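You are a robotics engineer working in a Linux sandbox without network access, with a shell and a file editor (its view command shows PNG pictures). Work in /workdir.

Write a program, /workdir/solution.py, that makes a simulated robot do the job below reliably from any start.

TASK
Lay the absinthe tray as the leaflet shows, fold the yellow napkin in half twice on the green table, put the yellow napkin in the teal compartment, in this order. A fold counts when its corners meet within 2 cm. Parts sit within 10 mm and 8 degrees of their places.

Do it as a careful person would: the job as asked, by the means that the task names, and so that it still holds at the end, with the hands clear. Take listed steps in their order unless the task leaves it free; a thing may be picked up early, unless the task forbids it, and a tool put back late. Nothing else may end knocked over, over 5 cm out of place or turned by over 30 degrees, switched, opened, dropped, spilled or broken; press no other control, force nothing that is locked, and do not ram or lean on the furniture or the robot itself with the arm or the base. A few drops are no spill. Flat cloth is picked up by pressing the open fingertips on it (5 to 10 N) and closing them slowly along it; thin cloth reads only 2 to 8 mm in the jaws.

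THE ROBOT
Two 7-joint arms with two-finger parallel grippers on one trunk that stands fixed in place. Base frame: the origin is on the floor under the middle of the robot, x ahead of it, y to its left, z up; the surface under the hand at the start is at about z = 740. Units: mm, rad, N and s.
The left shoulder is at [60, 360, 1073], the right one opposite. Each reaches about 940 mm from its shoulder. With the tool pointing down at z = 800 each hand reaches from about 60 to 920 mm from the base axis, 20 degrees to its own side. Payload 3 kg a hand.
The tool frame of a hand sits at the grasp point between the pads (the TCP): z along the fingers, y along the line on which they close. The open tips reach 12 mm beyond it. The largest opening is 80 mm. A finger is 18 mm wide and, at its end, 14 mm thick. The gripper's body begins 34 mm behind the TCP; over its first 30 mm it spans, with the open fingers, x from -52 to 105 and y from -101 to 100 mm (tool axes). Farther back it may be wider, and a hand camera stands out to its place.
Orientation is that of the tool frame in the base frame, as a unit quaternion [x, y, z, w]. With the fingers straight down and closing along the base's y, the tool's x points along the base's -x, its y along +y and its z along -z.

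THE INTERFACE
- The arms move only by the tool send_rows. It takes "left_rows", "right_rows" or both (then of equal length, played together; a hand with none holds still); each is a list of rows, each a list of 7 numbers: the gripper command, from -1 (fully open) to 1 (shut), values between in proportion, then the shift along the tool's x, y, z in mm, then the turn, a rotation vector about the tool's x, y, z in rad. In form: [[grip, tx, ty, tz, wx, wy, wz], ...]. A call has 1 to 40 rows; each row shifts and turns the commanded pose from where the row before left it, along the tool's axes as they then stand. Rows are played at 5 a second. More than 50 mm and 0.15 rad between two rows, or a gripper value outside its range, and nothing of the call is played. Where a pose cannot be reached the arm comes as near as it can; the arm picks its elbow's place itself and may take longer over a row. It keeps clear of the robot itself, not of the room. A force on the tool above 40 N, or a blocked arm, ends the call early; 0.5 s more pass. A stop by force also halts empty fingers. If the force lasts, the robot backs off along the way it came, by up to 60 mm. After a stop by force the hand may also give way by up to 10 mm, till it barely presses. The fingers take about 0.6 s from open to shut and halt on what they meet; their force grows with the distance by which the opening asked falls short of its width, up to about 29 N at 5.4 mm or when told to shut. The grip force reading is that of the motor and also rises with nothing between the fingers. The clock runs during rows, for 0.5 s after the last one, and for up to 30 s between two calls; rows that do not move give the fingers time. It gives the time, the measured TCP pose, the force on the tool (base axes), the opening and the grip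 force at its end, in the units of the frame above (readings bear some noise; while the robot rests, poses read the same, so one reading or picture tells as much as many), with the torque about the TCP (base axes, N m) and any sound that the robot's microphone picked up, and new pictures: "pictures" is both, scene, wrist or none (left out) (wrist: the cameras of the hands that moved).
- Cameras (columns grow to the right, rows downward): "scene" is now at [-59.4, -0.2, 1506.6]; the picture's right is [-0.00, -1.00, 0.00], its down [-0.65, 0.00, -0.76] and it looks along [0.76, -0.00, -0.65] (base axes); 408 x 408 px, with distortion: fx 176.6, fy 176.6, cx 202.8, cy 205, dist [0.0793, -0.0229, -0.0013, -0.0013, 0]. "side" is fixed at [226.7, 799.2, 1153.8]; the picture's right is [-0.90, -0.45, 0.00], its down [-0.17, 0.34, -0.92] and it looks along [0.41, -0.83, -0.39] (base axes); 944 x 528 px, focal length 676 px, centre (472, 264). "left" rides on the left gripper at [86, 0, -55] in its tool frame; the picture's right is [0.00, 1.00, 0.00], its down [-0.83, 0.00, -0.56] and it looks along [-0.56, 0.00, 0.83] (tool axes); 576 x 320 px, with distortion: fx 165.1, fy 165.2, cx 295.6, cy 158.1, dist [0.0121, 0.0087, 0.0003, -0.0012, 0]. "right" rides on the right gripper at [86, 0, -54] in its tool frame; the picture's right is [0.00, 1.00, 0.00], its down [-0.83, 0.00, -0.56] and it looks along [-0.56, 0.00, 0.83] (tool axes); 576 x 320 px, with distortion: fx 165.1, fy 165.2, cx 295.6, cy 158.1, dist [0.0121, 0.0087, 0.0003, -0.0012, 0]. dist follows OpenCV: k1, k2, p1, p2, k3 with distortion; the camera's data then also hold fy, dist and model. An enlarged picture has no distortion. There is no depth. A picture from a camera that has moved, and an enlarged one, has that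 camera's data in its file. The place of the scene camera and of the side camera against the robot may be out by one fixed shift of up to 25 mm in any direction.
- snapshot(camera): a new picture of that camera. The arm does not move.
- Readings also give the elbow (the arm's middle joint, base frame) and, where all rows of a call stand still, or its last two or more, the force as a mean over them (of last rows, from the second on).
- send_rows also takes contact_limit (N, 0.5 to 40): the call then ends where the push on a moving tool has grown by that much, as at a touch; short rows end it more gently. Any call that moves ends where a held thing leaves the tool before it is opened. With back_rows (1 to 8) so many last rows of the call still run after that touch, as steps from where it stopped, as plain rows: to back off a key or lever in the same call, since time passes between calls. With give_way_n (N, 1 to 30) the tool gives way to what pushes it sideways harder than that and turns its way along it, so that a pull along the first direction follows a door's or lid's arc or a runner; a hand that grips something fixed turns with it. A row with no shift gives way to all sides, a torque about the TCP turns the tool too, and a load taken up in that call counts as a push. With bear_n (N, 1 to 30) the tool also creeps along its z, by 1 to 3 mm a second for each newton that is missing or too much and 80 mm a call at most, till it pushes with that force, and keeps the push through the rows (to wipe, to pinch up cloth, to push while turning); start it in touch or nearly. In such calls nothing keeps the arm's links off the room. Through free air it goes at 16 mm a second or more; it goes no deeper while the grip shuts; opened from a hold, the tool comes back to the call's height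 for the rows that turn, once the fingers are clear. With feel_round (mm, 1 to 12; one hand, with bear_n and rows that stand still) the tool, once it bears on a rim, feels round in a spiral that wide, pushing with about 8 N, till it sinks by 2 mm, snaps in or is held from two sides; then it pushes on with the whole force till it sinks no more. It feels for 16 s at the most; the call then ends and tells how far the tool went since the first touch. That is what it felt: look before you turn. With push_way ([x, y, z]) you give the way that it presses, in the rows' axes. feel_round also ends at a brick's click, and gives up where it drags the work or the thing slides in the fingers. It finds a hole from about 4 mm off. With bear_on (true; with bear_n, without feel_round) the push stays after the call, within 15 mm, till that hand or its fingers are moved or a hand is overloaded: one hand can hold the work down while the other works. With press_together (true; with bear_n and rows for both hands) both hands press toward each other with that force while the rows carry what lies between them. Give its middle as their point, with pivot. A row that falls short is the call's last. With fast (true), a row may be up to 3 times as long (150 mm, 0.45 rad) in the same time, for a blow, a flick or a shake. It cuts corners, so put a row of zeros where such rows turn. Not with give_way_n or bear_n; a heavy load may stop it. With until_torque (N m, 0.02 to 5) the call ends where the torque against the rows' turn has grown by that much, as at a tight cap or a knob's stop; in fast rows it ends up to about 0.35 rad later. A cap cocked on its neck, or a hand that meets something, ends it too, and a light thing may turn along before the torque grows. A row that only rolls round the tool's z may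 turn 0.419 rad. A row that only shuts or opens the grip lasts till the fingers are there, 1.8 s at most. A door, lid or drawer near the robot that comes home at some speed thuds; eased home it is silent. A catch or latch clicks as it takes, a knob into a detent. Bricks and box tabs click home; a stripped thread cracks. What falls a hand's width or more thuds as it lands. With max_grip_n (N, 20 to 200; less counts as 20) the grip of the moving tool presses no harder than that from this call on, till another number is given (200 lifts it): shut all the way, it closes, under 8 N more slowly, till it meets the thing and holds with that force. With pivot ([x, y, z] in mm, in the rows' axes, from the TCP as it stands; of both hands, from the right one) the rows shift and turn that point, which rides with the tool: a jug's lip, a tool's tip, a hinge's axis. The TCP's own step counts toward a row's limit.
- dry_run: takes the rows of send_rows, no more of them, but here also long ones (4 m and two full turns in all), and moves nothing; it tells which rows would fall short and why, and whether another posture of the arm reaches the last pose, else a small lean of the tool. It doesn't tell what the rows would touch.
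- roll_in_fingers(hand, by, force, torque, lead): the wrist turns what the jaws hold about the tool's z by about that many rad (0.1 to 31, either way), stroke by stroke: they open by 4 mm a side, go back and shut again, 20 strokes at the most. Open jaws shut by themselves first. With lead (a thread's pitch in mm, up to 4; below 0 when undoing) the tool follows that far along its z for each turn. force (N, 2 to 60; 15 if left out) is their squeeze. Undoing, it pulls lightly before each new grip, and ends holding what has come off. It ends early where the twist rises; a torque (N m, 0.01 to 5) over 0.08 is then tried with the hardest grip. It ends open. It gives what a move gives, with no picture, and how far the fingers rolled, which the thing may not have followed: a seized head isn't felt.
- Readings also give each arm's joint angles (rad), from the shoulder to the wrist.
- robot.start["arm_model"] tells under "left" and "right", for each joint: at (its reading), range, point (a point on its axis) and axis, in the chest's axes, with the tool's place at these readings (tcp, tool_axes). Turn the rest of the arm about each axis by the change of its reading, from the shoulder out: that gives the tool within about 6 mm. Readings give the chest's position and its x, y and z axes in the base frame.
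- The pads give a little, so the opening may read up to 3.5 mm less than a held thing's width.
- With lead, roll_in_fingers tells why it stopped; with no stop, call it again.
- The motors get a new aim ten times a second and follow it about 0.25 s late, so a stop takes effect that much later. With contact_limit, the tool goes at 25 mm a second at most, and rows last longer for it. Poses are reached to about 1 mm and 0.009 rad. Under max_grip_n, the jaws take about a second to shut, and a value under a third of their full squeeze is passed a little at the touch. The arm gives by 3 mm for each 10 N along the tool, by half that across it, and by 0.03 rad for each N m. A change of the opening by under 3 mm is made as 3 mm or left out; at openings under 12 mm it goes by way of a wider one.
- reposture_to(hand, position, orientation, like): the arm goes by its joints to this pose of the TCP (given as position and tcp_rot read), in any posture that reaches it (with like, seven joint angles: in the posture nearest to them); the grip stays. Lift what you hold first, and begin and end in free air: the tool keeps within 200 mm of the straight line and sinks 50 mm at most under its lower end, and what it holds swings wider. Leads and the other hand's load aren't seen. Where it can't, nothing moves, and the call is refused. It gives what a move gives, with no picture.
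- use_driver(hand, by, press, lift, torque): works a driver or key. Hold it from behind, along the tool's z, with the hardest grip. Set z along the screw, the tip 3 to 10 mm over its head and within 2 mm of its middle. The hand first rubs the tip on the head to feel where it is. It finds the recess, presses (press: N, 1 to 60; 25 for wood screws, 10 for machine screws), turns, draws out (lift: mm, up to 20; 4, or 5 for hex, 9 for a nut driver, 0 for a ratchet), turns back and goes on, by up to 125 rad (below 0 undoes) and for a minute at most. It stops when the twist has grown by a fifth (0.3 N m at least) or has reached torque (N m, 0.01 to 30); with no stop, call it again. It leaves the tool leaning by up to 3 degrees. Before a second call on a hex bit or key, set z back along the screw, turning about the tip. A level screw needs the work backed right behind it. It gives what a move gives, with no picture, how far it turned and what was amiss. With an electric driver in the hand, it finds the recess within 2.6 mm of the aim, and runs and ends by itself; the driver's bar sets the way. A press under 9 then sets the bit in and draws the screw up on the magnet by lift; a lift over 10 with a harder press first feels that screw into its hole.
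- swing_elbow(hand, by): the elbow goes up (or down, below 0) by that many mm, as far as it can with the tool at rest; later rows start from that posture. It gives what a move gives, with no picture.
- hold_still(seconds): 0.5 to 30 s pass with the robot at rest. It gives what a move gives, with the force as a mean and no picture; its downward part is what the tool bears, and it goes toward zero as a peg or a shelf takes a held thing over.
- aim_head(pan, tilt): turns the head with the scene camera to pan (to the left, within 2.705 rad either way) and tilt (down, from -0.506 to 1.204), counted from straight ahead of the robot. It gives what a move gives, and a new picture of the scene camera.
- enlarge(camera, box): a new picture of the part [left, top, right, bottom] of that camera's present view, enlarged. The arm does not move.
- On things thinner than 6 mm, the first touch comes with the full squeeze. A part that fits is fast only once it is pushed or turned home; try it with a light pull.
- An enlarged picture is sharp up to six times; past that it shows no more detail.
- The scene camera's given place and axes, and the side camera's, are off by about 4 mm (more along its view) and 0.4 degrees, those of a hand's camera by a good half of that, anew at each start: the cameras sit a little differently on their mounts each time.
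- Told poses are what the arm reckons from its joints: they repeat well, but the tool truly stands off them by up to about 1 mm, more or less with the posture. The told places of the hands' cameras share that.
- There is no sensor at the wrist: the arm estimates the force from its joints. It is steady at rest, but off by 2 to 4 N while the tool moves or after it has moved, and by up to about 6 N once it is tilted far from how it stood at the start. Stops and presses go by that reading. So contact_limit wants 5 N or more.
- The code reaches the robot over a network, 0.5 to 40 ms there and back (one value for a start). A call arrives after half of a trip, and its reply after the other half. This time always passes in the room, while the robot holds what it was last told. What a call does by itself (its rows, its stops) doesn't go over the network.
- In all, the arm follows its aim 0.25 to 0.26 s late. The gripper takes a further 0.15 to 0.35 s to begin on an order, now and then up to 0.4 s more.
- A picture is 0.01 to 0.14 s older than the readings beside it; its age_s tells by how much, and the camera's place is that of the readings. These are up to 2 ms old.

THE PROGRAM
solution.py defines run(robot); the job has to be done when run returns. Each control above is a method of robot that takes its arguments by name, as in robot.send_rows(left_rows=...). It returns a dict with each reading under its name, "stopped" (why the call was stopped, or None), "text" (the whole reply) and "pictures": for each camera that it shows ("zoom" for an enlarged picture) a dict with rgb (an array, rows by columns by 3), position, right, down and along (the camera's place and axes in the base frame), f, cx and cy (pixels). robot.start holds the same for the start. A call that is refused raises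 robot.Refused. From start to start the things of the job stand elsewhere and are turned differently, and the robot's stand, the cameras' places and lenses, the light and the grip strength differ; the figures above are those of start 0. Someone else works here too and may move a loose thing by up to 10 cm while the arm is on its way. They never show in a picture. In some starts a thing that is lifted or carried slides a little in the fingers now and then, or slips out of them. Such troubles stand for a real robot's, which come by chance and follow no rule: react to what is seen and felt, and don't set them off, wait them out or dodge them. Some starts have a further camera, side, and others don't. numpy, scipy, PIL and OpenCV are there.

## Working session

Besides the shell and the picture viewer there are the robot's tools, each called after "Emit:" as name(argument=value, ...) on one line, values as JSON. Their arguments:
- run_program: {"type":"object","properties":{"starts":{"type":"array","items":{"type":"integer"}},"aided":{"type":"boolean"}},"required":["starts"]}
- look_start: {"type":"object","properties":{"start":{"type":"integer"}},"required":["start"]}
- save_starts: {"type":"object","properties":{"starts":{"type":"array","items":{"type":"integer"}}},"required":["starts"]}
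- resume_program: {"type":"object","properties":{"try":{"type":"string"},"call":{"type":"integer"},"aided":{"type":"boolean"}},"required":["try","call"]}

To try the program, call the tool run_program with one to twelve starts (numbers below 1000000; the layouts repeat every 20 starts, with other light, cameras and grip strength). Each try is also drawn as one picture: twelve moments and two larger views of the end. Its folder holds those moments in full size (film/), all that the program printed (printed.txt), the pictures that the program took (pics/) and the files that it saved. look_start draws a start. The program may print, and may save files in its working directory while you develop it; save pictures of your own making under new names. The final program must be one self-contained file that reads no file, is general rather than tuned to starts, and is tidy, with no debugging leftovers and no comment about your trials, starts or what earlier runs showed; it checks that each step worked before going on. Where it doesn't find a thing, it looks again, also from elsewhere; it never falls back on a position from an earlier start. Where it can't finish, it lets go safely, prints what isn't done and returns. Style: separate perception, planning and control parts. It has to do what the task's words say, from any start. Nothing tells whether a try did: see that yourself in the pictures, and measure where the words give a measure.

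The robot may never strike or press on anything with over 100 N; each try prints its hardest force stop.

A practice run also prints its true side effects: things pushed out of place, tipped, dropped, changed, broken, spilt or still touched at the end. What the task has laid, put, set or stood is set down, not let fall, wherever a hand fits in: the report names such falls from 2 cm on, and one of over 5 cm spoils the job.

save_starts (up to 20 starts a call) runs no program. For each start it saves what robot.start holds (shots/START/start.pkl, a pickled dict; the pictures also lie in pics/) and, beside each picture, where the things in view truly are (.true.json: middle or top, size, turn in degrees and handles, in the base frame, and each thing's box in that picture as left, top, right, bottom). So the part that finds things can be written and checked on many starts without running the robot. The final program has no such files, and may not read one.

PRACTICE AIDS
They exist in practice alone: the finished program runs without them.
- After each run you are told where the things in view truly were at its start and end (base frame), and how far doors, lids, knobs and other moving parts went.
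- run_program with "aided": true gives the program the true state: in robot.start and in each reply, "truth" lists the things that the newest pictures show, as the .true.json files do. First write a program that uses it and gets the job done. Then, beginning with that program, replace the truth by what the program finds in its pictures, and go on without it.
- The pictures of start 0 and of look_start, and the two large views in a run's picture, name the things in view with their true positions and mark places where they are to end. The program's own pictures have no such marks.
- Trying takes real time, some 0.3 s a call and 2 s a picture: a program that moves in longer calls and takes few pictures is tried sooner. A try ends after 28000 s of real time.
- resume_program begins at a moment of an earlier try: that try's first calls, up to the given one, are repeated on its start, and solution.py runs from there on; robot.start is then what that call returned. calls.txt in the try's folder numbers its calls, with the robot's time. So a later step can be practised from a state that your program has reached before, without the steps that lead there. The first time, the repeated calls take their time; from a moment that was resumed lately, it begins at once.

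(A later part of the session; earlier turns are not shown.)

Emit:
run_program(starts=[19,39,59,79,99,119,139,159,179,199,219,239], aided=true)

```text
start 19: the program ran to its end; ended at 81 s after 41 calls; force stops 0; side effects: none; picture: runs/022_start19/film.png
truly, at the start (base frame, mm): walnut serving tray middle [637.0, -381.0, 751.0], turned -22.0 degrees; corked water carafe middle [810.0, 212.0, 794.0], turned 175.0 degrees; green-rimmed saucer middle [526.0, 243.0, 749.0], turned -25.0 degrees; absinthe glass middle [634.0, 485.0, 803.0], turned 75.0 degrees; slotted spoon middle [543.0, 376.0, 760.0], turned 177.0 degrees; sugar cube middle [776.0, 412.0, 748.0], turned 60.0 degrees; yellow napkin middle [616.0, 4.0, 740.0], its own corners [[453.0, 154.0, 741.0], [466.0, -148.0, 741.0], [770.0, -141.0, 741.0], [756.0, 162.0, 741.0]], 100% lying open; green table top [770.0, 0.0, 740.0], turned -90.0 degrees; teal compartment top [612.0, -442.0, 746.0], turned -22.0 degrees; spoon rest middle [562.0, 375.0, 749.0], turned -93.0 degrees; leaflet middle [983.0, -56.0, 873.0], turned -81.0 degrees
truly, at the end (base frame, mm): walnut serving tray middle [637.0, -381.0, 751.0], turned -22.0 degrees; corked water carafe middle [810.0, 212.0, 794.0], turned 175.0 degrees; green-rimmed saucer middle [526.0, 243.0, 749.0], turned -25.0 degrees; absinthe glass middle [634.0, 485.0, 803.0], turned 75.0 degrees; slotted spoon middle [543.0, 376.0, 760.0], turned 177.0 degrees; sugar cube middle [776.0, 412.0, 748.0], turned 60.0 degrees; yellow napkin middle [666.0, 27.0, 745.0], its own corners [[577.0, 47.0, 741.0], [565.0, 16.0, 742.0], [560.0, 18.0, 741.0], [567.0, 21.0, 741.0]], 28% lying open; green table top [770.0, 0.0, 740.0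], turned -90.0 degrees; teal compartment top [612.0, -442.0, 746.0], turned -22.0 degrees
{'wc': 48}
shut 3.4 5.1 -22,-2 23,-5 25,-7 -24,-7
taut 3.1 1.7 12,-3,2 -12,10,2 -13,-1,-2 12,-6,-2 | S 28.8
laid 23,-8 -9,5 -10,1 -3,2 | S 34.6
SHORT right [ 25.   0. -15.] ['right hand out of reach, approached as far as the arm can: row 6 (row 6: the arm is stretched; short by 5.0 mm and 0.0 rad)']
SHORT right [24.  1. 42.] ['right hand out of reach, approached as far as the arm can: row 1 (row 1: the arm is stretched; short by 22.0 mm and 0.0 rad)']
drag 22,-8 -8,5 -10,0 -3,3 | S 33.6

start 39: the program ran to its end; ended at 92 s after 41 calls; force stops 0; side effects: none; picture: runs/022_start39/film.png
truly, at the start (base frame, mm): walnut serving tray middle [637.0, -380.0, 751.0], turned -22.0 degrees; corked water carafe middle [810.0, 212.0, 794.0], turned 175.0 degrees; green-rimmed saucer middle [526.0, 243.0, 749.0], turned -25.0 degrees; absinthe glass middle [634.0, 485.0, 803.0], turned 75.0 degrees; slotted spoon middle [543.0, 376.0, 760.0], turned 177.0 degrees; sugar cube middle [776.0, 413.0, 748.0], turned 60.0 degrees; yellow napkin middle [616.0, 4.0, 740.0], its own corners [[453.0, 154.0, 741.0], [466.0, -148.0, 741.0], [770.0, -140.0, 741.0], [756.0, 162.0, 741.0]], 100% lying open; green table top [770.0, 0.0, 740.0], turned -90.0 degrees; teal compartment top [612.0, -442.0, 746.0], turned -22.0 degrees; spoon rest middle [562.0, 375.0, 749.0], turned -93.0 degrees; leaflet middle [983.0, -55.0, 873.0], turned -81.0 degrees
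truly, at the end (base frame, mm): walnut serving tray middle [637.0, -380.0, 751.0], turned -22.0 degrees; corked water carafe middle [810.0, 212.0, 794.0], turned 175.0 degrees; green-rimmed saucer middle [526.0, 243.0, 749.0], turned -25.0 degrees; absinthe glass middle [634.0, 485.0, 803.0], turned 75.0 degrees; slotted spoon middle [543.0, 376.0, 760.0], turned 177.0 degrees; sugar cube middle [776.0, 413.0, 748.0], turned 60.0 degrees; yellow napkin middle [676.0, 39.0, 745.0], its own corners [[584.0, 48.0, 741.0], [571.0, 44.0, 742.0], [567.0, 42.0, 741.0], [588.0, 33.0, 741.0]], 29% lying open; green table top [770.0, 0.0, 740.0], turned -90.0 degrees; teal compartment top [612.0, -442.0, 746.0], turned -22.0 degrees
{'atO': 2}
shut 3.6 5.3 -22,5 23,6 26,1 -23,0
taut 3.6 2.8 7,1,-2 -11,-4,4 -1,-7,-3 6,9,0 | S 21.6
laid 9,-1 -3,-6 -8,-6 2,13 | S 21.8
SHORT right [ 27.  -0. -15.] ['right hand out of reach, approached as far as the arm can: row 6 (row 6: the arm is stretched; short by 8.0 mm and 0.0 rad)']
SHORT right [26.  1. 42.] ['right hand out of reach, approached as far as the arm can: row 1 (row 1: the arm is stretched; short by 23.0 mm and 0.0 rad)']
drag 9,0 -3,-6 -7,-8 1,14 | S 22.8

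start 59: the program ran to its end; ended at 84 s after 42 calls; force stops 0; side effects: none; picture: runs/022_start59/film.png
truly, at the start (base frame, mm): walnut serving tray middle [637.0, -381.0, 751.0], turned -22.0 degrees; corked water carafe middle [810.0, 212.0, 794.0], turned 175.0 degrees; green-rimmed saucer middle [526.0, 243.0, 749.0], turned -25.0 degrees; absinthe glass middle [634.0, 485.0, 803.0], turned 75.0 degrees; slotted spoon middle [543.0, 376.0, 760.0], turned 177.0 degrees; sugar cube middle [776.0, 412.0, 748.0], turned 60.0 degrees; yellow napkin middle [616.0, 4.0, 740.0], its own corners [[453.0, 154.0, 741.0], [466.0, -148.0, 741.0], [770.0, -141.0, 741.0], [756.0, 162.0, 741.0]], 100% lying open; green table top [770.0, 0.0, 740.0], turned -90.0 degrees; teal compartment top [612.0, -442.0, 746.0], turned -22.0 degrees; spoon rest middle [562.0, 375.0, 749.0], turned -93.0 degrees
truly, at the end (base frame, mm): walnut serving tray middle [637.0, -381.0, 751.0], turned -22.0 degrees; corked water carafe middle [810.0, 212.0, 794.0], turned 175.0 degrees; green-rimmed saucer middle [526.0, 243.0, 749.0], turned -25.0 degrees; absinthe glass middle [634.0, 485.0, 803.0], turned 75.0 degrees; slotted spoon middle [543.0, 376.0, 760.0], turned 177.0 degrees; sugar cube middle [776.0, 412.0, 748.0], turned 60.0 degrees; yellow napkin middle [674.0, 42.0, 744.0], its own corners [[583.0, 64.0, 741.0], [567.0, 49.0, 741.0], [562.0, 42.0, 741.0], [585.0, 34.0, 741.0]], 30% lying open; green table top [770.0, 0.0, 740.0], turned -90.0 degrees; teal compartment top [612.0, -442.0, 746.0], turned -22.0 degrees
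{}
shut 2.2 2.5 -23,4 24,8 22,4 -23,3
taut 2.2 2.5 23,-2,1 -15,-6,8 -15,-4,-6 7,12,-4 | S 39.5
laid 17,-8 -2,-5 -13,-4 -2,17 | S 30.4
SHORT right [ 28.   1. -14.] ['right hand out of reach, approached as far as the arm can: row 6 (row 6: the arm is stretched; short by 9.0 mm and 0.0 rad)']
SHORT right [26.  2. 39.] ['right hand out of reach, approached as far as the arm can: row 1 (row 1: the arm is stretched; short by 19.0 mm and 0.0 rad)']
drag 18,-5 -4,-6 -12,-5 -2,17 | S 30.4

start 79: the program ran to its end; ended at 84 s after 42 calls; force stops 0; side effects: none; picture: runs/022_start79/film.png
truly, at the start (base frame, mm): walnut serving tray middle [637.0, -381.0, 751.0], turned -22.0 degrees; corked water carafe middle [810.0, 212.0, 794.0], turned 175.0 degrees; green-rimmed saucer middle [526.0, 243.0, 749.0], turned -25.0 degrees; absinthe glass middle [634.0, 485.0, 803.0], turned 75.0 degrees; slotted spoon middle [543.0, 376.0, 760.0], turned 177.0 degrees; sugar cube middle [776.0, 412.0, 748.0], turned 60.0 degrees; yellow napkin middle [616.0, 4.0, 740.0], its own corners [[453.0, 154.0, 741.0], [466.0, -148.0, 741.0], [770.0, -141.0, 741.0], [756.0, 162.0, 741.0]], 100% lying open; green table top [770.0, 0.0, 740.0], turned -90.0 degrees; teal compartment top [612.0, -442.0, 746.0], turned -22.0 degrees; spoon rest middle [562.0, 375.0, 749.0], turned -93.0 degrees
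truly, at the end (base frame, mm): walnut serving tray middle [637.0, -381.0, 751.0], turned -22.0 degrees; corked water carafe middle [810.0, 212.0, 794.0], turned 175.0 degrees; green-rimmed saucer middle [526.0, 243.0, 749.0], turned -25.0 degrees; absinthe glass middle [634.0, 485.0, 803.0], turned 75.0 degrees; slotted spoon middle [543.0, 376.0, 760.0], turned 177.0 degrees; sugar cube middle [776.0, 412.0, 748.0], turned 60.0 degrees; yellow napkin middle [675.0, 22.0, 745.0], its own corners [[580.0, 52.0, 741.0], [570.0, 22.0, 741.0], [574.0, 19.0, 741.0], [580.0, 26.0, 741.0]], 30% lying open; green table top [770.0, 0.0, 740.0], turned -90.0 degrees; teal compartment top [612.0, -442.0, 746.0], turned -22.0 degrees
{'atC': 128}
shut 2.6 3.4 -21,7 22,15 20,15 -21,5
taut 2.6 3.4 21,-19,3 -10,6,2 -12,12,-2 1,1,-4 | S 45.3
laid 17,-17 -9,4 -8,7 1,5 | S 35.0
SHORT right [ 32.   2. -15.] ['right hand out of reach, approached as far as the arm can: row 6 (row 6: the arm is stretched; short by 10.0 mm and 0.0 rad)']
SHORT right [31.  2. 42.] ['right hand out of reach, approached as far as the arm can: row 1 (row 1: the arm is stretched; short by 25.0 mm and 0.0 rad)']
drag 19,-13 -10,1 -9,6 0,5 | S 33.5

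start 99: the program ran to its end; ended at 92 s after 45 calls; force stops 0; side effects: none; picture: runs/022_start99/film.png
truly, at the start (base frame, mm): walnut serving tray middle [637.0, -380.0, 751.0], turned -22.0 degrees; corked water carafe middle [810.0, 212.0, 794.0], turned 175.0 degrees; green-rimmed saucer middle [526.0, 243.0, 749.0], turned -25.0 degrees; absinthe glass middle [634.0, 485.0, 803.0], turned 75.0 degrees; slotted spoon middle [543.0, 376.0, 760.0], turned 177.0 degrees; sugar cube middle [776.0, 413.0, 748.0], turned 60.0 degrees; yellow napkin middle [616.0, 4.0, 740.0], its own corners [[453.0, 154.0, 741.0], [466.0, -148.0, 741.0], [770.0, -140.0, 741.0], [756.0, 162.0, 741.0]], 100% lying open; green table top [770.0, 0.0, 740.0], turned -90.0 degrees; teal compartment top [612.0, -442.0, 746.0], turned -22.0 degrees; spoon rest middle [562.0, 375.0, 749.0], turned -93.0 degrees
truly, at the end (base frame, mm): walnut serving tray middle [637.0, -380.0, 751.0], turned -22.0 degrees; corked water carafe middle [810.0, 212.0, 794.0], turned 175.0 degrees; green-rimmed saucer middle [526.0, 243.0, 749.0], turned -25.0 degrees; absinthe glass middle [634.0, 485.0, 803.0], turned 75.0 degrees; slotted spoon middle [543.0, 376.0, 760.0], turned 177.0 degrees; sugar cube middle [776.0, 413.0, 748.0], turned 60.0 degrees; yellow napkin middle [680.0, 42.0, 745.0], its own corners [[589.0, 45.0, 741.0], [569.0, 45.0, 741.0], [570.0, 41.0, 741.0], [594.0, 32.0, 741.0]], 29% lying open; green table top [770.0, 0.0, 740.0], turned -90.0 degrees; teal compartment top [612.0, -442.0, 746.0], turned -22.0 degrees
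{'order': 1}
shut 2.7 2.6 -19,12 24,13 25,10 -20,10
taut 2.7 2.6 13,1,-2 -14,-6,6 -13,-3,-2 14,8,-0 | S 31.3
laid 9,2 -7,-10 -8,-6 6,14 | S 27.2
SHORT right [ 25.   2. -15.] ['right hand out of reach, approached as far as the arm can: row 6 (row 6: the arm is stretched; short by 5.0 mm and 0.0 rad)']
SHORT right [24.  1. 42.] ['right hand out of reach, approached as far as the arm can: row 1 (row 1: the arm is stretched; short by 23.0 mm and 0.0 rad)']
drag 9,3 -5,-11 -7,-8 3,16 | S 28.2

start 119: the program ran to its end; ended at 86 s after 41 calls; force stops 0; side effects: none; picture: runs/022_start119/film.png
truly, at the start (base frame, mm): walnut serving tray middle [637.0, -381.0, 751.0], turned -22.0 degrees; corked water carafe middle [810.0, 212.0, 794.0], turned 175.0 degrees; green-rimmed saucer middle [526.0, 243.0, 749.0], turned -25.0 degrees; absinthe glass middle [634.0, 485.0, 803.0], turned 75.0 degrees; slotted spoon middle [543.0, 376.0, 760.0], turned 177.0 degrees; sugar cube middle [776.0, 412.0, 748.0], turned 60.0 degrees; yellow napkin middle [616.0, 4.0, 740.0], its own corners [[453.0, 154.0, 741.0], [466.0, -148.0, 741.0], [770.0, -141.0, 741.0], [756.0, 162.0, 741.0]], 100% lying open; green table top [770.0, 0.0, 740.0], turned -90.0 degrees; teal compartment top [612.0, -442.0, 746.0], turned -22.0 degrees; spoon rest middle [562.0, 375.0, 749.0], turned -93.0 degrees
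truly, at the end (base frame, mm): walnut serving tray middle [637.0, -381.0, 751.0], turned -22.0 degrees; corked water carafe middle [810.0, 212.0, 794.0], turned 175.0 degrees; green-rimmed saucer middle [526.0, 243.0, 749.0], turned -25.0 degrees; absinthe glass middle [634.0, 485.0, 803.0], turned 75.0 degrees; slotted spoon middle [543.0, 376.0, 760.0], turned 177.0 degrees; sugar cube middle [776.0, 412.0, 748.0], turned 60.0 degrees; yellow napkin middle [677.0, 37.0, 744.0], its own corners [[586.0, 55.0, 741.0], [568.0, 45.0, 741.0], [567.0, 32.0, 741.0], [589.0, 25.0, 741.0]], 30% lying open; green table top [770.0, 0.0, 740.0], turned -90.0 degrees; teal compartment top [612.0, -442.0, 746.0], turned -22.0 degrees
{'wc': 72}
shut 2.2 2.6 -24,4 29,0 27,-1 -23,2
taut 2.2 2.6 25,-1,3 -21,-11,9 -14,-1,-7 11,13,-6 | S 48.1
laid 17,-6 -2,-10 -13,-2 -2,18 | S 30.8
SHORT right [ 25.   0. -14.] ['right hand out of reach, approached as far as the arm can: row 6 (row 6: the arm is stretched; short by 5.0 mm and 0.0 rad)']
SHORT right [25. -0. 43.] ['right hand out of reach, approached as far as the arm can: row 1 (row 1: the arm is stretched; short by 23.0 mm and 0.0 rad)']
drag 17,-5 -3,-11 -13,-2 -2,18 | S 30.1

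start 139: the program ran to its end; ended at 78 s after 41 calls; force stops 0; side effects: none; picture: runs/022_start139/film.png
truly, at the start (base frame, mm): walnut serving tray middle [637.0, -380.0, 751.0], turned -22.0 degrees; corked water carafe middle [810.0, 212.0, 794.0], turned 175.0 degrees; green-rimmed saucer middle [526.0, 243.0, 749.0], turned -25.0 degrees; absinthe glass middle [634.0, 485.0, 803.0], turned 75.0 degrees; slotted spoon middle [543.0, 376.0, 760.0], turned 177.0 degrees; sugar cube middle [776.0, 413.0, 748.0], turned 60.0 degrees; yellow napkin middle [616.0, 4.0, 740.0], its own corners [[453.0, 154.0, 741.0], [466.0, -148.0, 741.0], [770.0, -140.0, 741.0], [756.0, 162.0, 741.0]], 100% lying open; green table top [770.0, 0.0, 740.0], turned -90.0 degrees; teal compartment top [612.0, -442.0, 746.0], turned -22.0 degrees; spoon rest middle [562.0, 375.0, 749.0], turned -93.0 degrees
truly, at the end (base frame, mm): walnut serving tray middle [637.0, -380.0, 751.0], turned -22.0 degrees; corked water carafe middle [810.0, 212.0, 794.0], turned 175.0 degrees; green-rimmed saucer middle [526.0, 243.0, 749.0], turned -25.0 degrees; absinthe glass middle [634.0, 485.0, 803.0], turned 75.0 degrees; slotted spoon middle [543.0, 376.0, 760.0], turned 177.0 degrees; sugar cube middle [776.0, 413.0, 748.0], turned 60.0 degrees; yellow napkin middle [675.0, 13.0, 748.0], its own corners [[595.0, 41.0, 741.0], [576.0, 59.0, 742.0], [568.0, 54.0, 741.0], [596.0, 25.0, 741.0]], 27% lying open; green table top [770.0, 0.0, 740.0], turned -90.0 degrees; teal compartment top [612.0, -442.0, 746.0], turned -22.0 degrees
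{'atC': 106, 'po': 19, 'pc': 19}
shut 2.6 2.4 -26,7 30,-4 28,-4 -26,3
taut 2.6 2.4 20,6,-5 -13,-12,11 -18,-12,-4 11,18,-3 | S 42.7
laid 10,6 -3,-15 -13,-13 5,22 | S 38.6
SHORT right [ 25.   1. -14.] ['right hand out of reach, approached as far as the arm can: row 6 (row 6: the arm is stretched; short by 6.0 mm and 0.0 rad)']
SHORT right [25.  1. 43.] ['right hand out of reach, approached as far as the arm can: row 1 (row 1: the arm is stretched; short by 23.0 mm and 0.0 rad)']
drag 5,11 5,-15 -4,-18 -6,23 | S 40.3

start 159: the program ran to its end; ended at 87 s after 41 calls; force stops 0; side effects: none; picture: runs/022_start159/film.png
truly, at the start (base frame, mm): walnut serving tray middle [637.0, -381.0, 751.0], turned -22.0 degrees; corked water carafe middle [810.0, 212.0, 794.0], turned 175.0 degrees; green-rimmed saucer middle [526.0, 243.0, 749.0], turned -25.0 degrees; absinthe glass middle [634.0, 485.0, 803.0], turned 75.0 degrees; slotted spoon middle [543.0, 376.0, 760.0], turned 177.0 degrees; sugar cube middle [776.0, 412.0, 748.0], turned 60.0 degrees; yellow napkin middle [616.0, 4.0, 740.0], its own corners [[453.0, 154.0, 741.0], [466.0, -148.0, 741.0], [770.0, -141.0, 741.0], [756.0, 162.0, 741.0]], 100% lying open; green table top [770.0, 0.0, 740.0], turned -90.0 degrees; teal compartment top [612.0, -442.0, 746.0], turned -22.0 degrees; spoon rest middle [562.0, 375.0, 749.0], turned -93.0 degrees
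truly, at the end (base frame, mm): walnut serving tray middle [637.0, -381.0, 751.0], turned -22.0 degrees; corked water carafe middle [810.0, 212.0, 794.0], turned 175.0 degrees; green-rimmed saucer middle [526.0, 243.0, 749.0], turned -25.0 degrees; absinthe glass middle [634.0, 485.0, 803.0], turned 75.0 degrees; slotted spoon middle [543.0, 376.0, 760.0], turned 177.0 degrees; sugar cube middle [776.0, 412.0, 748.0], turned 60.0 degrees; yellow napkin middle [669.0, 32.0, 748.0], its own corners [[570.0, 52.0, 741.0], [569.0, 35.0, 742.0], [569.0, 25.0, 741.0], [573.0, 27.0, 741.0]], 28% lying open; green table top [770.0, 0.0, 740.0], turned -90.0 degrees; teal compartment top [612.0, -442.0, 746.0], turned -22.0 degrees
{'oc': -4}
shut 5.3 1.9 -25,-7 22,4 23,-1 -25,-9
taut 4.8 1.9 6,-8,2 -8,1,4 -5,9,-4 7,-2,-2 | S 21.8
laid 11,-13 -1,-1 -8,7 -3,8 | S 28.0
SHORT right [ 23.   1. -15.] ['right hand out of reach, approached as far as the arm can: row 7 (row 7: the arm is stretched; short by 12.0 mm and 0.0 rad)']
SHORT right [21.  2. 42.] ['right hand out of reach, approached as far as the arm can: row 1 (row 1: the arm is stretched; short by 22.0 mm and 0.0 rad)']
drag 12,-12 -1,-1 -8,6 -4,7 | S 27.0

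start 179: the program ran to its end; ended at 87 s after 42 calls; force stops 0; side effects: none; picture: runs/022_start179/film.png
truly, at the start (base frame, mm): walnut serving tray middle [637.0, -381.0, 751.0], turned -22.0 degrees; corked water carafe middle [810.0, 212.0, 794.0], turned 175.0 degrees; green-rimmed saucer middle [526.0, 243.0, 749.0], turned -25.0 degrees; absinthe glass middle [634.0, 485.0, 803.0], turned 75.0 degrees; slotted spoon middle [543.0, 376.0, 760.0], turned 177.0 degrees; sugar cube middle [776.0, 412.0, 748.0], turned 60.0 degrees; yellow napkin middle [616.0, 4.0, 740.0], its own corners [[453.0, 154.0, 741.0], [466.0, -148.0, 741.0], [770.0, -141.0, 741.0], [756.0, 162.0, 741.0]], 100% lying open; green table top [770.0, 0.0, 740.0], turned -90.0 degrees; teal compartment top [612.0, -442.0, 746.0], turned -22.0 degrees; spoon rest middle [562.0, 375.0, 749.0], turned -93.0 degrees
truly, at the end (base frame, mm): walnut serving tray middle [637.0, -381.0, 751.0], turned -22.0 degrees; corked water carafe middle [810.0, 212.0, 794.0], turned 175.0 degrees; green-rimmed saucer middle [526.0, 243.0, 749.0], turned -25.0 degrees; absinthe glass middle [634.0, 485.0, 803.0], turned 75.0 degrees; slotted spoon middle [543.0, 376.0, 760.0], turned 177.0 degrees; sugar cube middle [776.0, 412.0, 748.0], turned 60.0 degrees; yellow napkin middle [667.0, 40.0, 746.0], its own corners [[576.0, 74.0, 741.0], [566.0, 43.0, 742.0], [565.0, 44.0, 741.0], [570.0, 50.0, 741.0]], 27% lying open; green table top [770.0, 0.0, 740.0], turned -90.0 degrees; teal compartment top [612.0, -442.0, 746.0], turned -22.0 degrees
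{'F': 10}
shut 2.5 1.8 -23,-10 26,6 23,-1 -22,-13
taut 2.3 1.8 20,2,-8 -19,3,12 -19,-1,4 18,-4,-8 | S 43.3
laid 18,-13 -8,8 -10,3 -1,2 | S 33.2
SHORT right [ 29.   1. -14.] ['right hand out of reach, approached as far as the arm can: row 6 (row 6: the arm is stretched; short by 8.0 mm and 0.0 rad)']
SHORT right [26.  1. 41.] ['right hand out of reach, approached as far as the arm can: row 1 (row 1: the arm is stretched; short by 22.0 mm and 0.0 rad)']
drag 20,-10 -9,4 -9,3 -1,2 | S 32.6

start 199: the program ran to its end; ended at 99 s after 44 calls; force stops 0; side effects: none; picture: runs/022_start199/film.png
truly, at the start (base frame, mm): walnut serving tray middle [637.0, -381.0, 751.0], turned -22.0 degrees; corked water carafe middle [810.0, 212.0, 794.0], turned 175.0 degrees; green-rimmed saucer middle [526.0, 243.0, 749.0], turned -25.0 degrees; absinthe glass middle [634.0, 485.0, 803.0], turned 75.0 degrees; slotted spoon middle [543.0, 376.0, 760.0], turned 177.0 degrees; sugar cube middle [776.0, 412.0, 748.0], turned 60.0 degrees; yellow napkin middle [616.0, 4.0, 740.0], its own corners [[453.0, 154.0, 741.0], [466.0, -148.0, 741.0], [770.0, -141.0, 741.0], [756.0, 162.0, 741.0]], 100% lying open; green table top [770.0, 0.0, 740.0], turned -90.0 degrees; teal compartment top [612.0, -442.0, 746.0], turned -22.0 degrees; spoon rest middle [562.0, 375.0, 749.0], turned -93.0 degrees
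truly, at the end (base frame, mm): walnut serving tray middle [637.0, -381.0, 751.0], turned -22.0 degrees; corked water carafe middle [810.0, 212.0, 794.0], turned 175.0 degrees; green-rimmed saucer middle [526.0, 243.0, 749.0], turned -25.0 degrees; absinthe glass middle [634.0, 485.0, 803.0], turned 75.0 degrees; slotted spoon middle [543.0, 376.0, 760.0], turned 177.0 degrees; sugar cube middle [776.0, 412.0, 748.0], turned 60.0 degrees; yellow napkin middle [675.0, 39.0, 744.0], its own corners [[582.0, 59.0, 741.0], [573.0, 65.0, 741.0], [564.0, 13.0, 741.0], [587.0, 47.0, 742.0]], 32% lying open; green table top [770.0, 0.0, 740.0], turned -90.0 degrees; teal compartment top [612.0, -442.0, 746.0], turned -22.0 degrees
{'order': 2}
shut 3.4 3.1 -39,-2 40,-1 19,11 -37,-3
taut 3.1 3.1 11,-6,7 -15,-15,16 -8,18,-30 12,3,7 | S 57.0
laid 12,-6 11,-17 -32,16 9,6 | S 54.3
SHORT right [ 26.   0. -15.] ['right hand out of reach, approached as far as the arm can: row 6 (row 6: the arm is stretched; short by 7.0 mm and 0.0 rad)']
SHORT right [26.  1. 42.] ['right hand out of reach, approached as far as the arm can: row 1 (row 1: the arm is stretched; short by 23.0 mm and 0.0 rad)']
drag 13,-5 11,-16 -33,14 8,7 | S 52.8

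start 219: the program ran to its end; ended at 106 s after 41 calls; force stops 0; side effects: none; picture: runs/022_start219/film.png
truly, at the start (base frame, mm): walnut serving tray middle [637.0, -381.0, 751.0], turned -22.0 degrees; corked water carafe middle [810.0, 212.0, 794.0], turned 175.0 degrees; green-rimmed saucer middle [526.0, 243.0, 749.0], turned -25.0 degrees; absinthe glass middle [634.0, 485.0, 803.0], turned 75.0 degrees; slotted spoon middle [543.0, 376.0, 760.0], turned 177.0 degrees; sugar cube middle [776.0, 412.0, 748.0], turned 60.0 degrees; yellow napkin middle [616.0, 4.0, 740.0], its own corners [[453.0, 154.0, 741.0], [466.0, -148.0, 741.0], [770.0, -141.0, 741.0], [756.0, 162.0, 741.0]], 100% lying open; green table top [770.0, 0.0, 740.0], turned -90.0 degrees; teal compartment top [612.0, -442.0, 746.0], turned -22.0 degrees; spoon rest middle [562.0, 375.0, 749.0], turned -93.0 degrees; leaflet middle [983.0, -56.0, 873.0], turned -81.0 degrees
truly, at the end (base frame, mm): walnut serving tray middle [637.0, -381.0, 751.0], turned -22.0 degrees; corked water carafe middle [810.0, 212.0, 794.0], turned 175.0 degrees; green-rimmed saucer middle [526.0, 243.0, 749.0], turned -25.0 degrees; absinthe glass middle [634.0, 485.0, 803.0], turned 75.0 degrees; slotted spoon middle [543.0, 376.0, 760.0], turned 177.0 degrees; sugar cube middle [776.0, 412.0, 748.0], turned 60.0 degrees; yellow napkin middle [678.0, 40.0, 744.0], its own corners [[588.0, 49.0, 741.0], [571.0, 56.0, 741.0], [569.0, 47.0, 741.0], [589.0, 37.0, 741.0]], 30% lying open; green table top [770.0, 0.0, 740.0], turned -90.0 degrees; teal compartment top [612.0, -442.0, 746.0], turned -22.0 degrees
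{'speed': 2}
shut 2.4 2.4 -25,2 28,3 27,-1 -27,0
taut 2.4 2.4 13,2,-2 -20,-16,16 -3,-2,-7 10,16,-6 | S 49.2
SHORT left [ 3. -1.  4.] []
laid 7,3 1,-11 -9,-6 1,14 | S 25.5
SHORT right [ 26.   1. -15.] ['right hand out of reach, approached as far as the arm can: row 6 (row 6: the arm is stretched; short by 5.0 mm and 0.0 rad)']
SHORT right [25.  1. 42.] ['right hand out of reach, approached as far as the arm can: row 1 (row 1: the arm is stretched; short by 22.0 mm and 0.0 rad)']
drag 7,5 1,-12 -7,-7 -1,14 | S 26.2

start 239: the program ran to its end; ended at 89 s after 41 calls; force stops 0; side effects: none; picture: runs/022_start239/film.png
truly, at the start (base frame, mm): walnut serving tray middle [637.0, -381.0, 751.0], turned -22.0 degrees; corked water carafe middle [810.0, 212.0, 794.0], turned 175.0 degrees; green-rimmed saucer middle [526.0, 243.0, 749.0], turned -25.0 degrees; absinthe glass middle [634.0, 485.0, 803.0], turned 75.0 degrees; slotted spoon middle [543.0, 376.0, 760.0], turned 177.0 degrees; sugar cube middle [776.0, 412.0, 748.0], turned 60.0 degrees; yellow napkin middle [616.0, 4.0, 740.0], its own corners [[453.0, 154.0, 741.0], [466.0, -148.0, 741.0], [770.0, -141.0, 741.0], [756.0, 162.0, 741.0]], 100% lying open; green table top [770.0, 0.0, 740.0], turned -90.0 degrees; teal compartment top [612.0, -442.0, 746.0], turned -22.0 degrees; spoon rest middle [562.0, 375.0, 749.0], turned -93.0 degrees
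truly, at the end (base frame, mm): walnut serving tray middle [637.0, -381.0, 751.0], turned -22.0 degrees; corked water carafe middle [810.0, 212.0, 794.0], turned 175.0 degrees; green-rimmed saucer middle [526.0, 243.0, 749.0], turned -25.0 degrees; absinthe glass middle [634.0, 485.0, 803.0], turned 75.0 degrees; slotted spoon middle [543.0, 376.0, 760.0], turned 177.0 degrees; sugar cube middle [776.0, 412.0, 748.0], turned 60.0 degrees; yellow napkin middle [663.0, 26.0, 750.0], its own corners [[573.0, 31.0, 741.0], [559.0, 32.0, 743.0], [556.0, 28.0, 741.0], [583.0, 6.0, 741.0]], 27% lying open; green table top [770.0, 0.0, 740.0], turned -90.0 degrees; teal compartment top [612.0, -442.0, 746.0], turned -22.0 degrees
{'atO': 9}
shut 3.0 2.2 -22,2 25,2 21,-2 -16,5
taut 3.0 2.2 18,-0,-3 -17,-4,6 -17,-6,0 16,11,-3 | S 37.1
laid 7,-3 1,-10 -7,-10 -1,23 | S 33.3
SHORT right [ 27.   1. -16.] ['right hand out of reach, approached as far as the arm can: row 6 (row 6: the arm is stretched; short by 8.0 mm and 0.0 rad)']
SHORT right [26.  1. 42.] ['right hand out of reach, approached as far as the arm can: row 1 (row 1: the arm is stretched; short by 24.0 mm and 0.0 rad)']
drag 9,-1 -0,-12 -5,-11 -3,24 | S 35.4
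```

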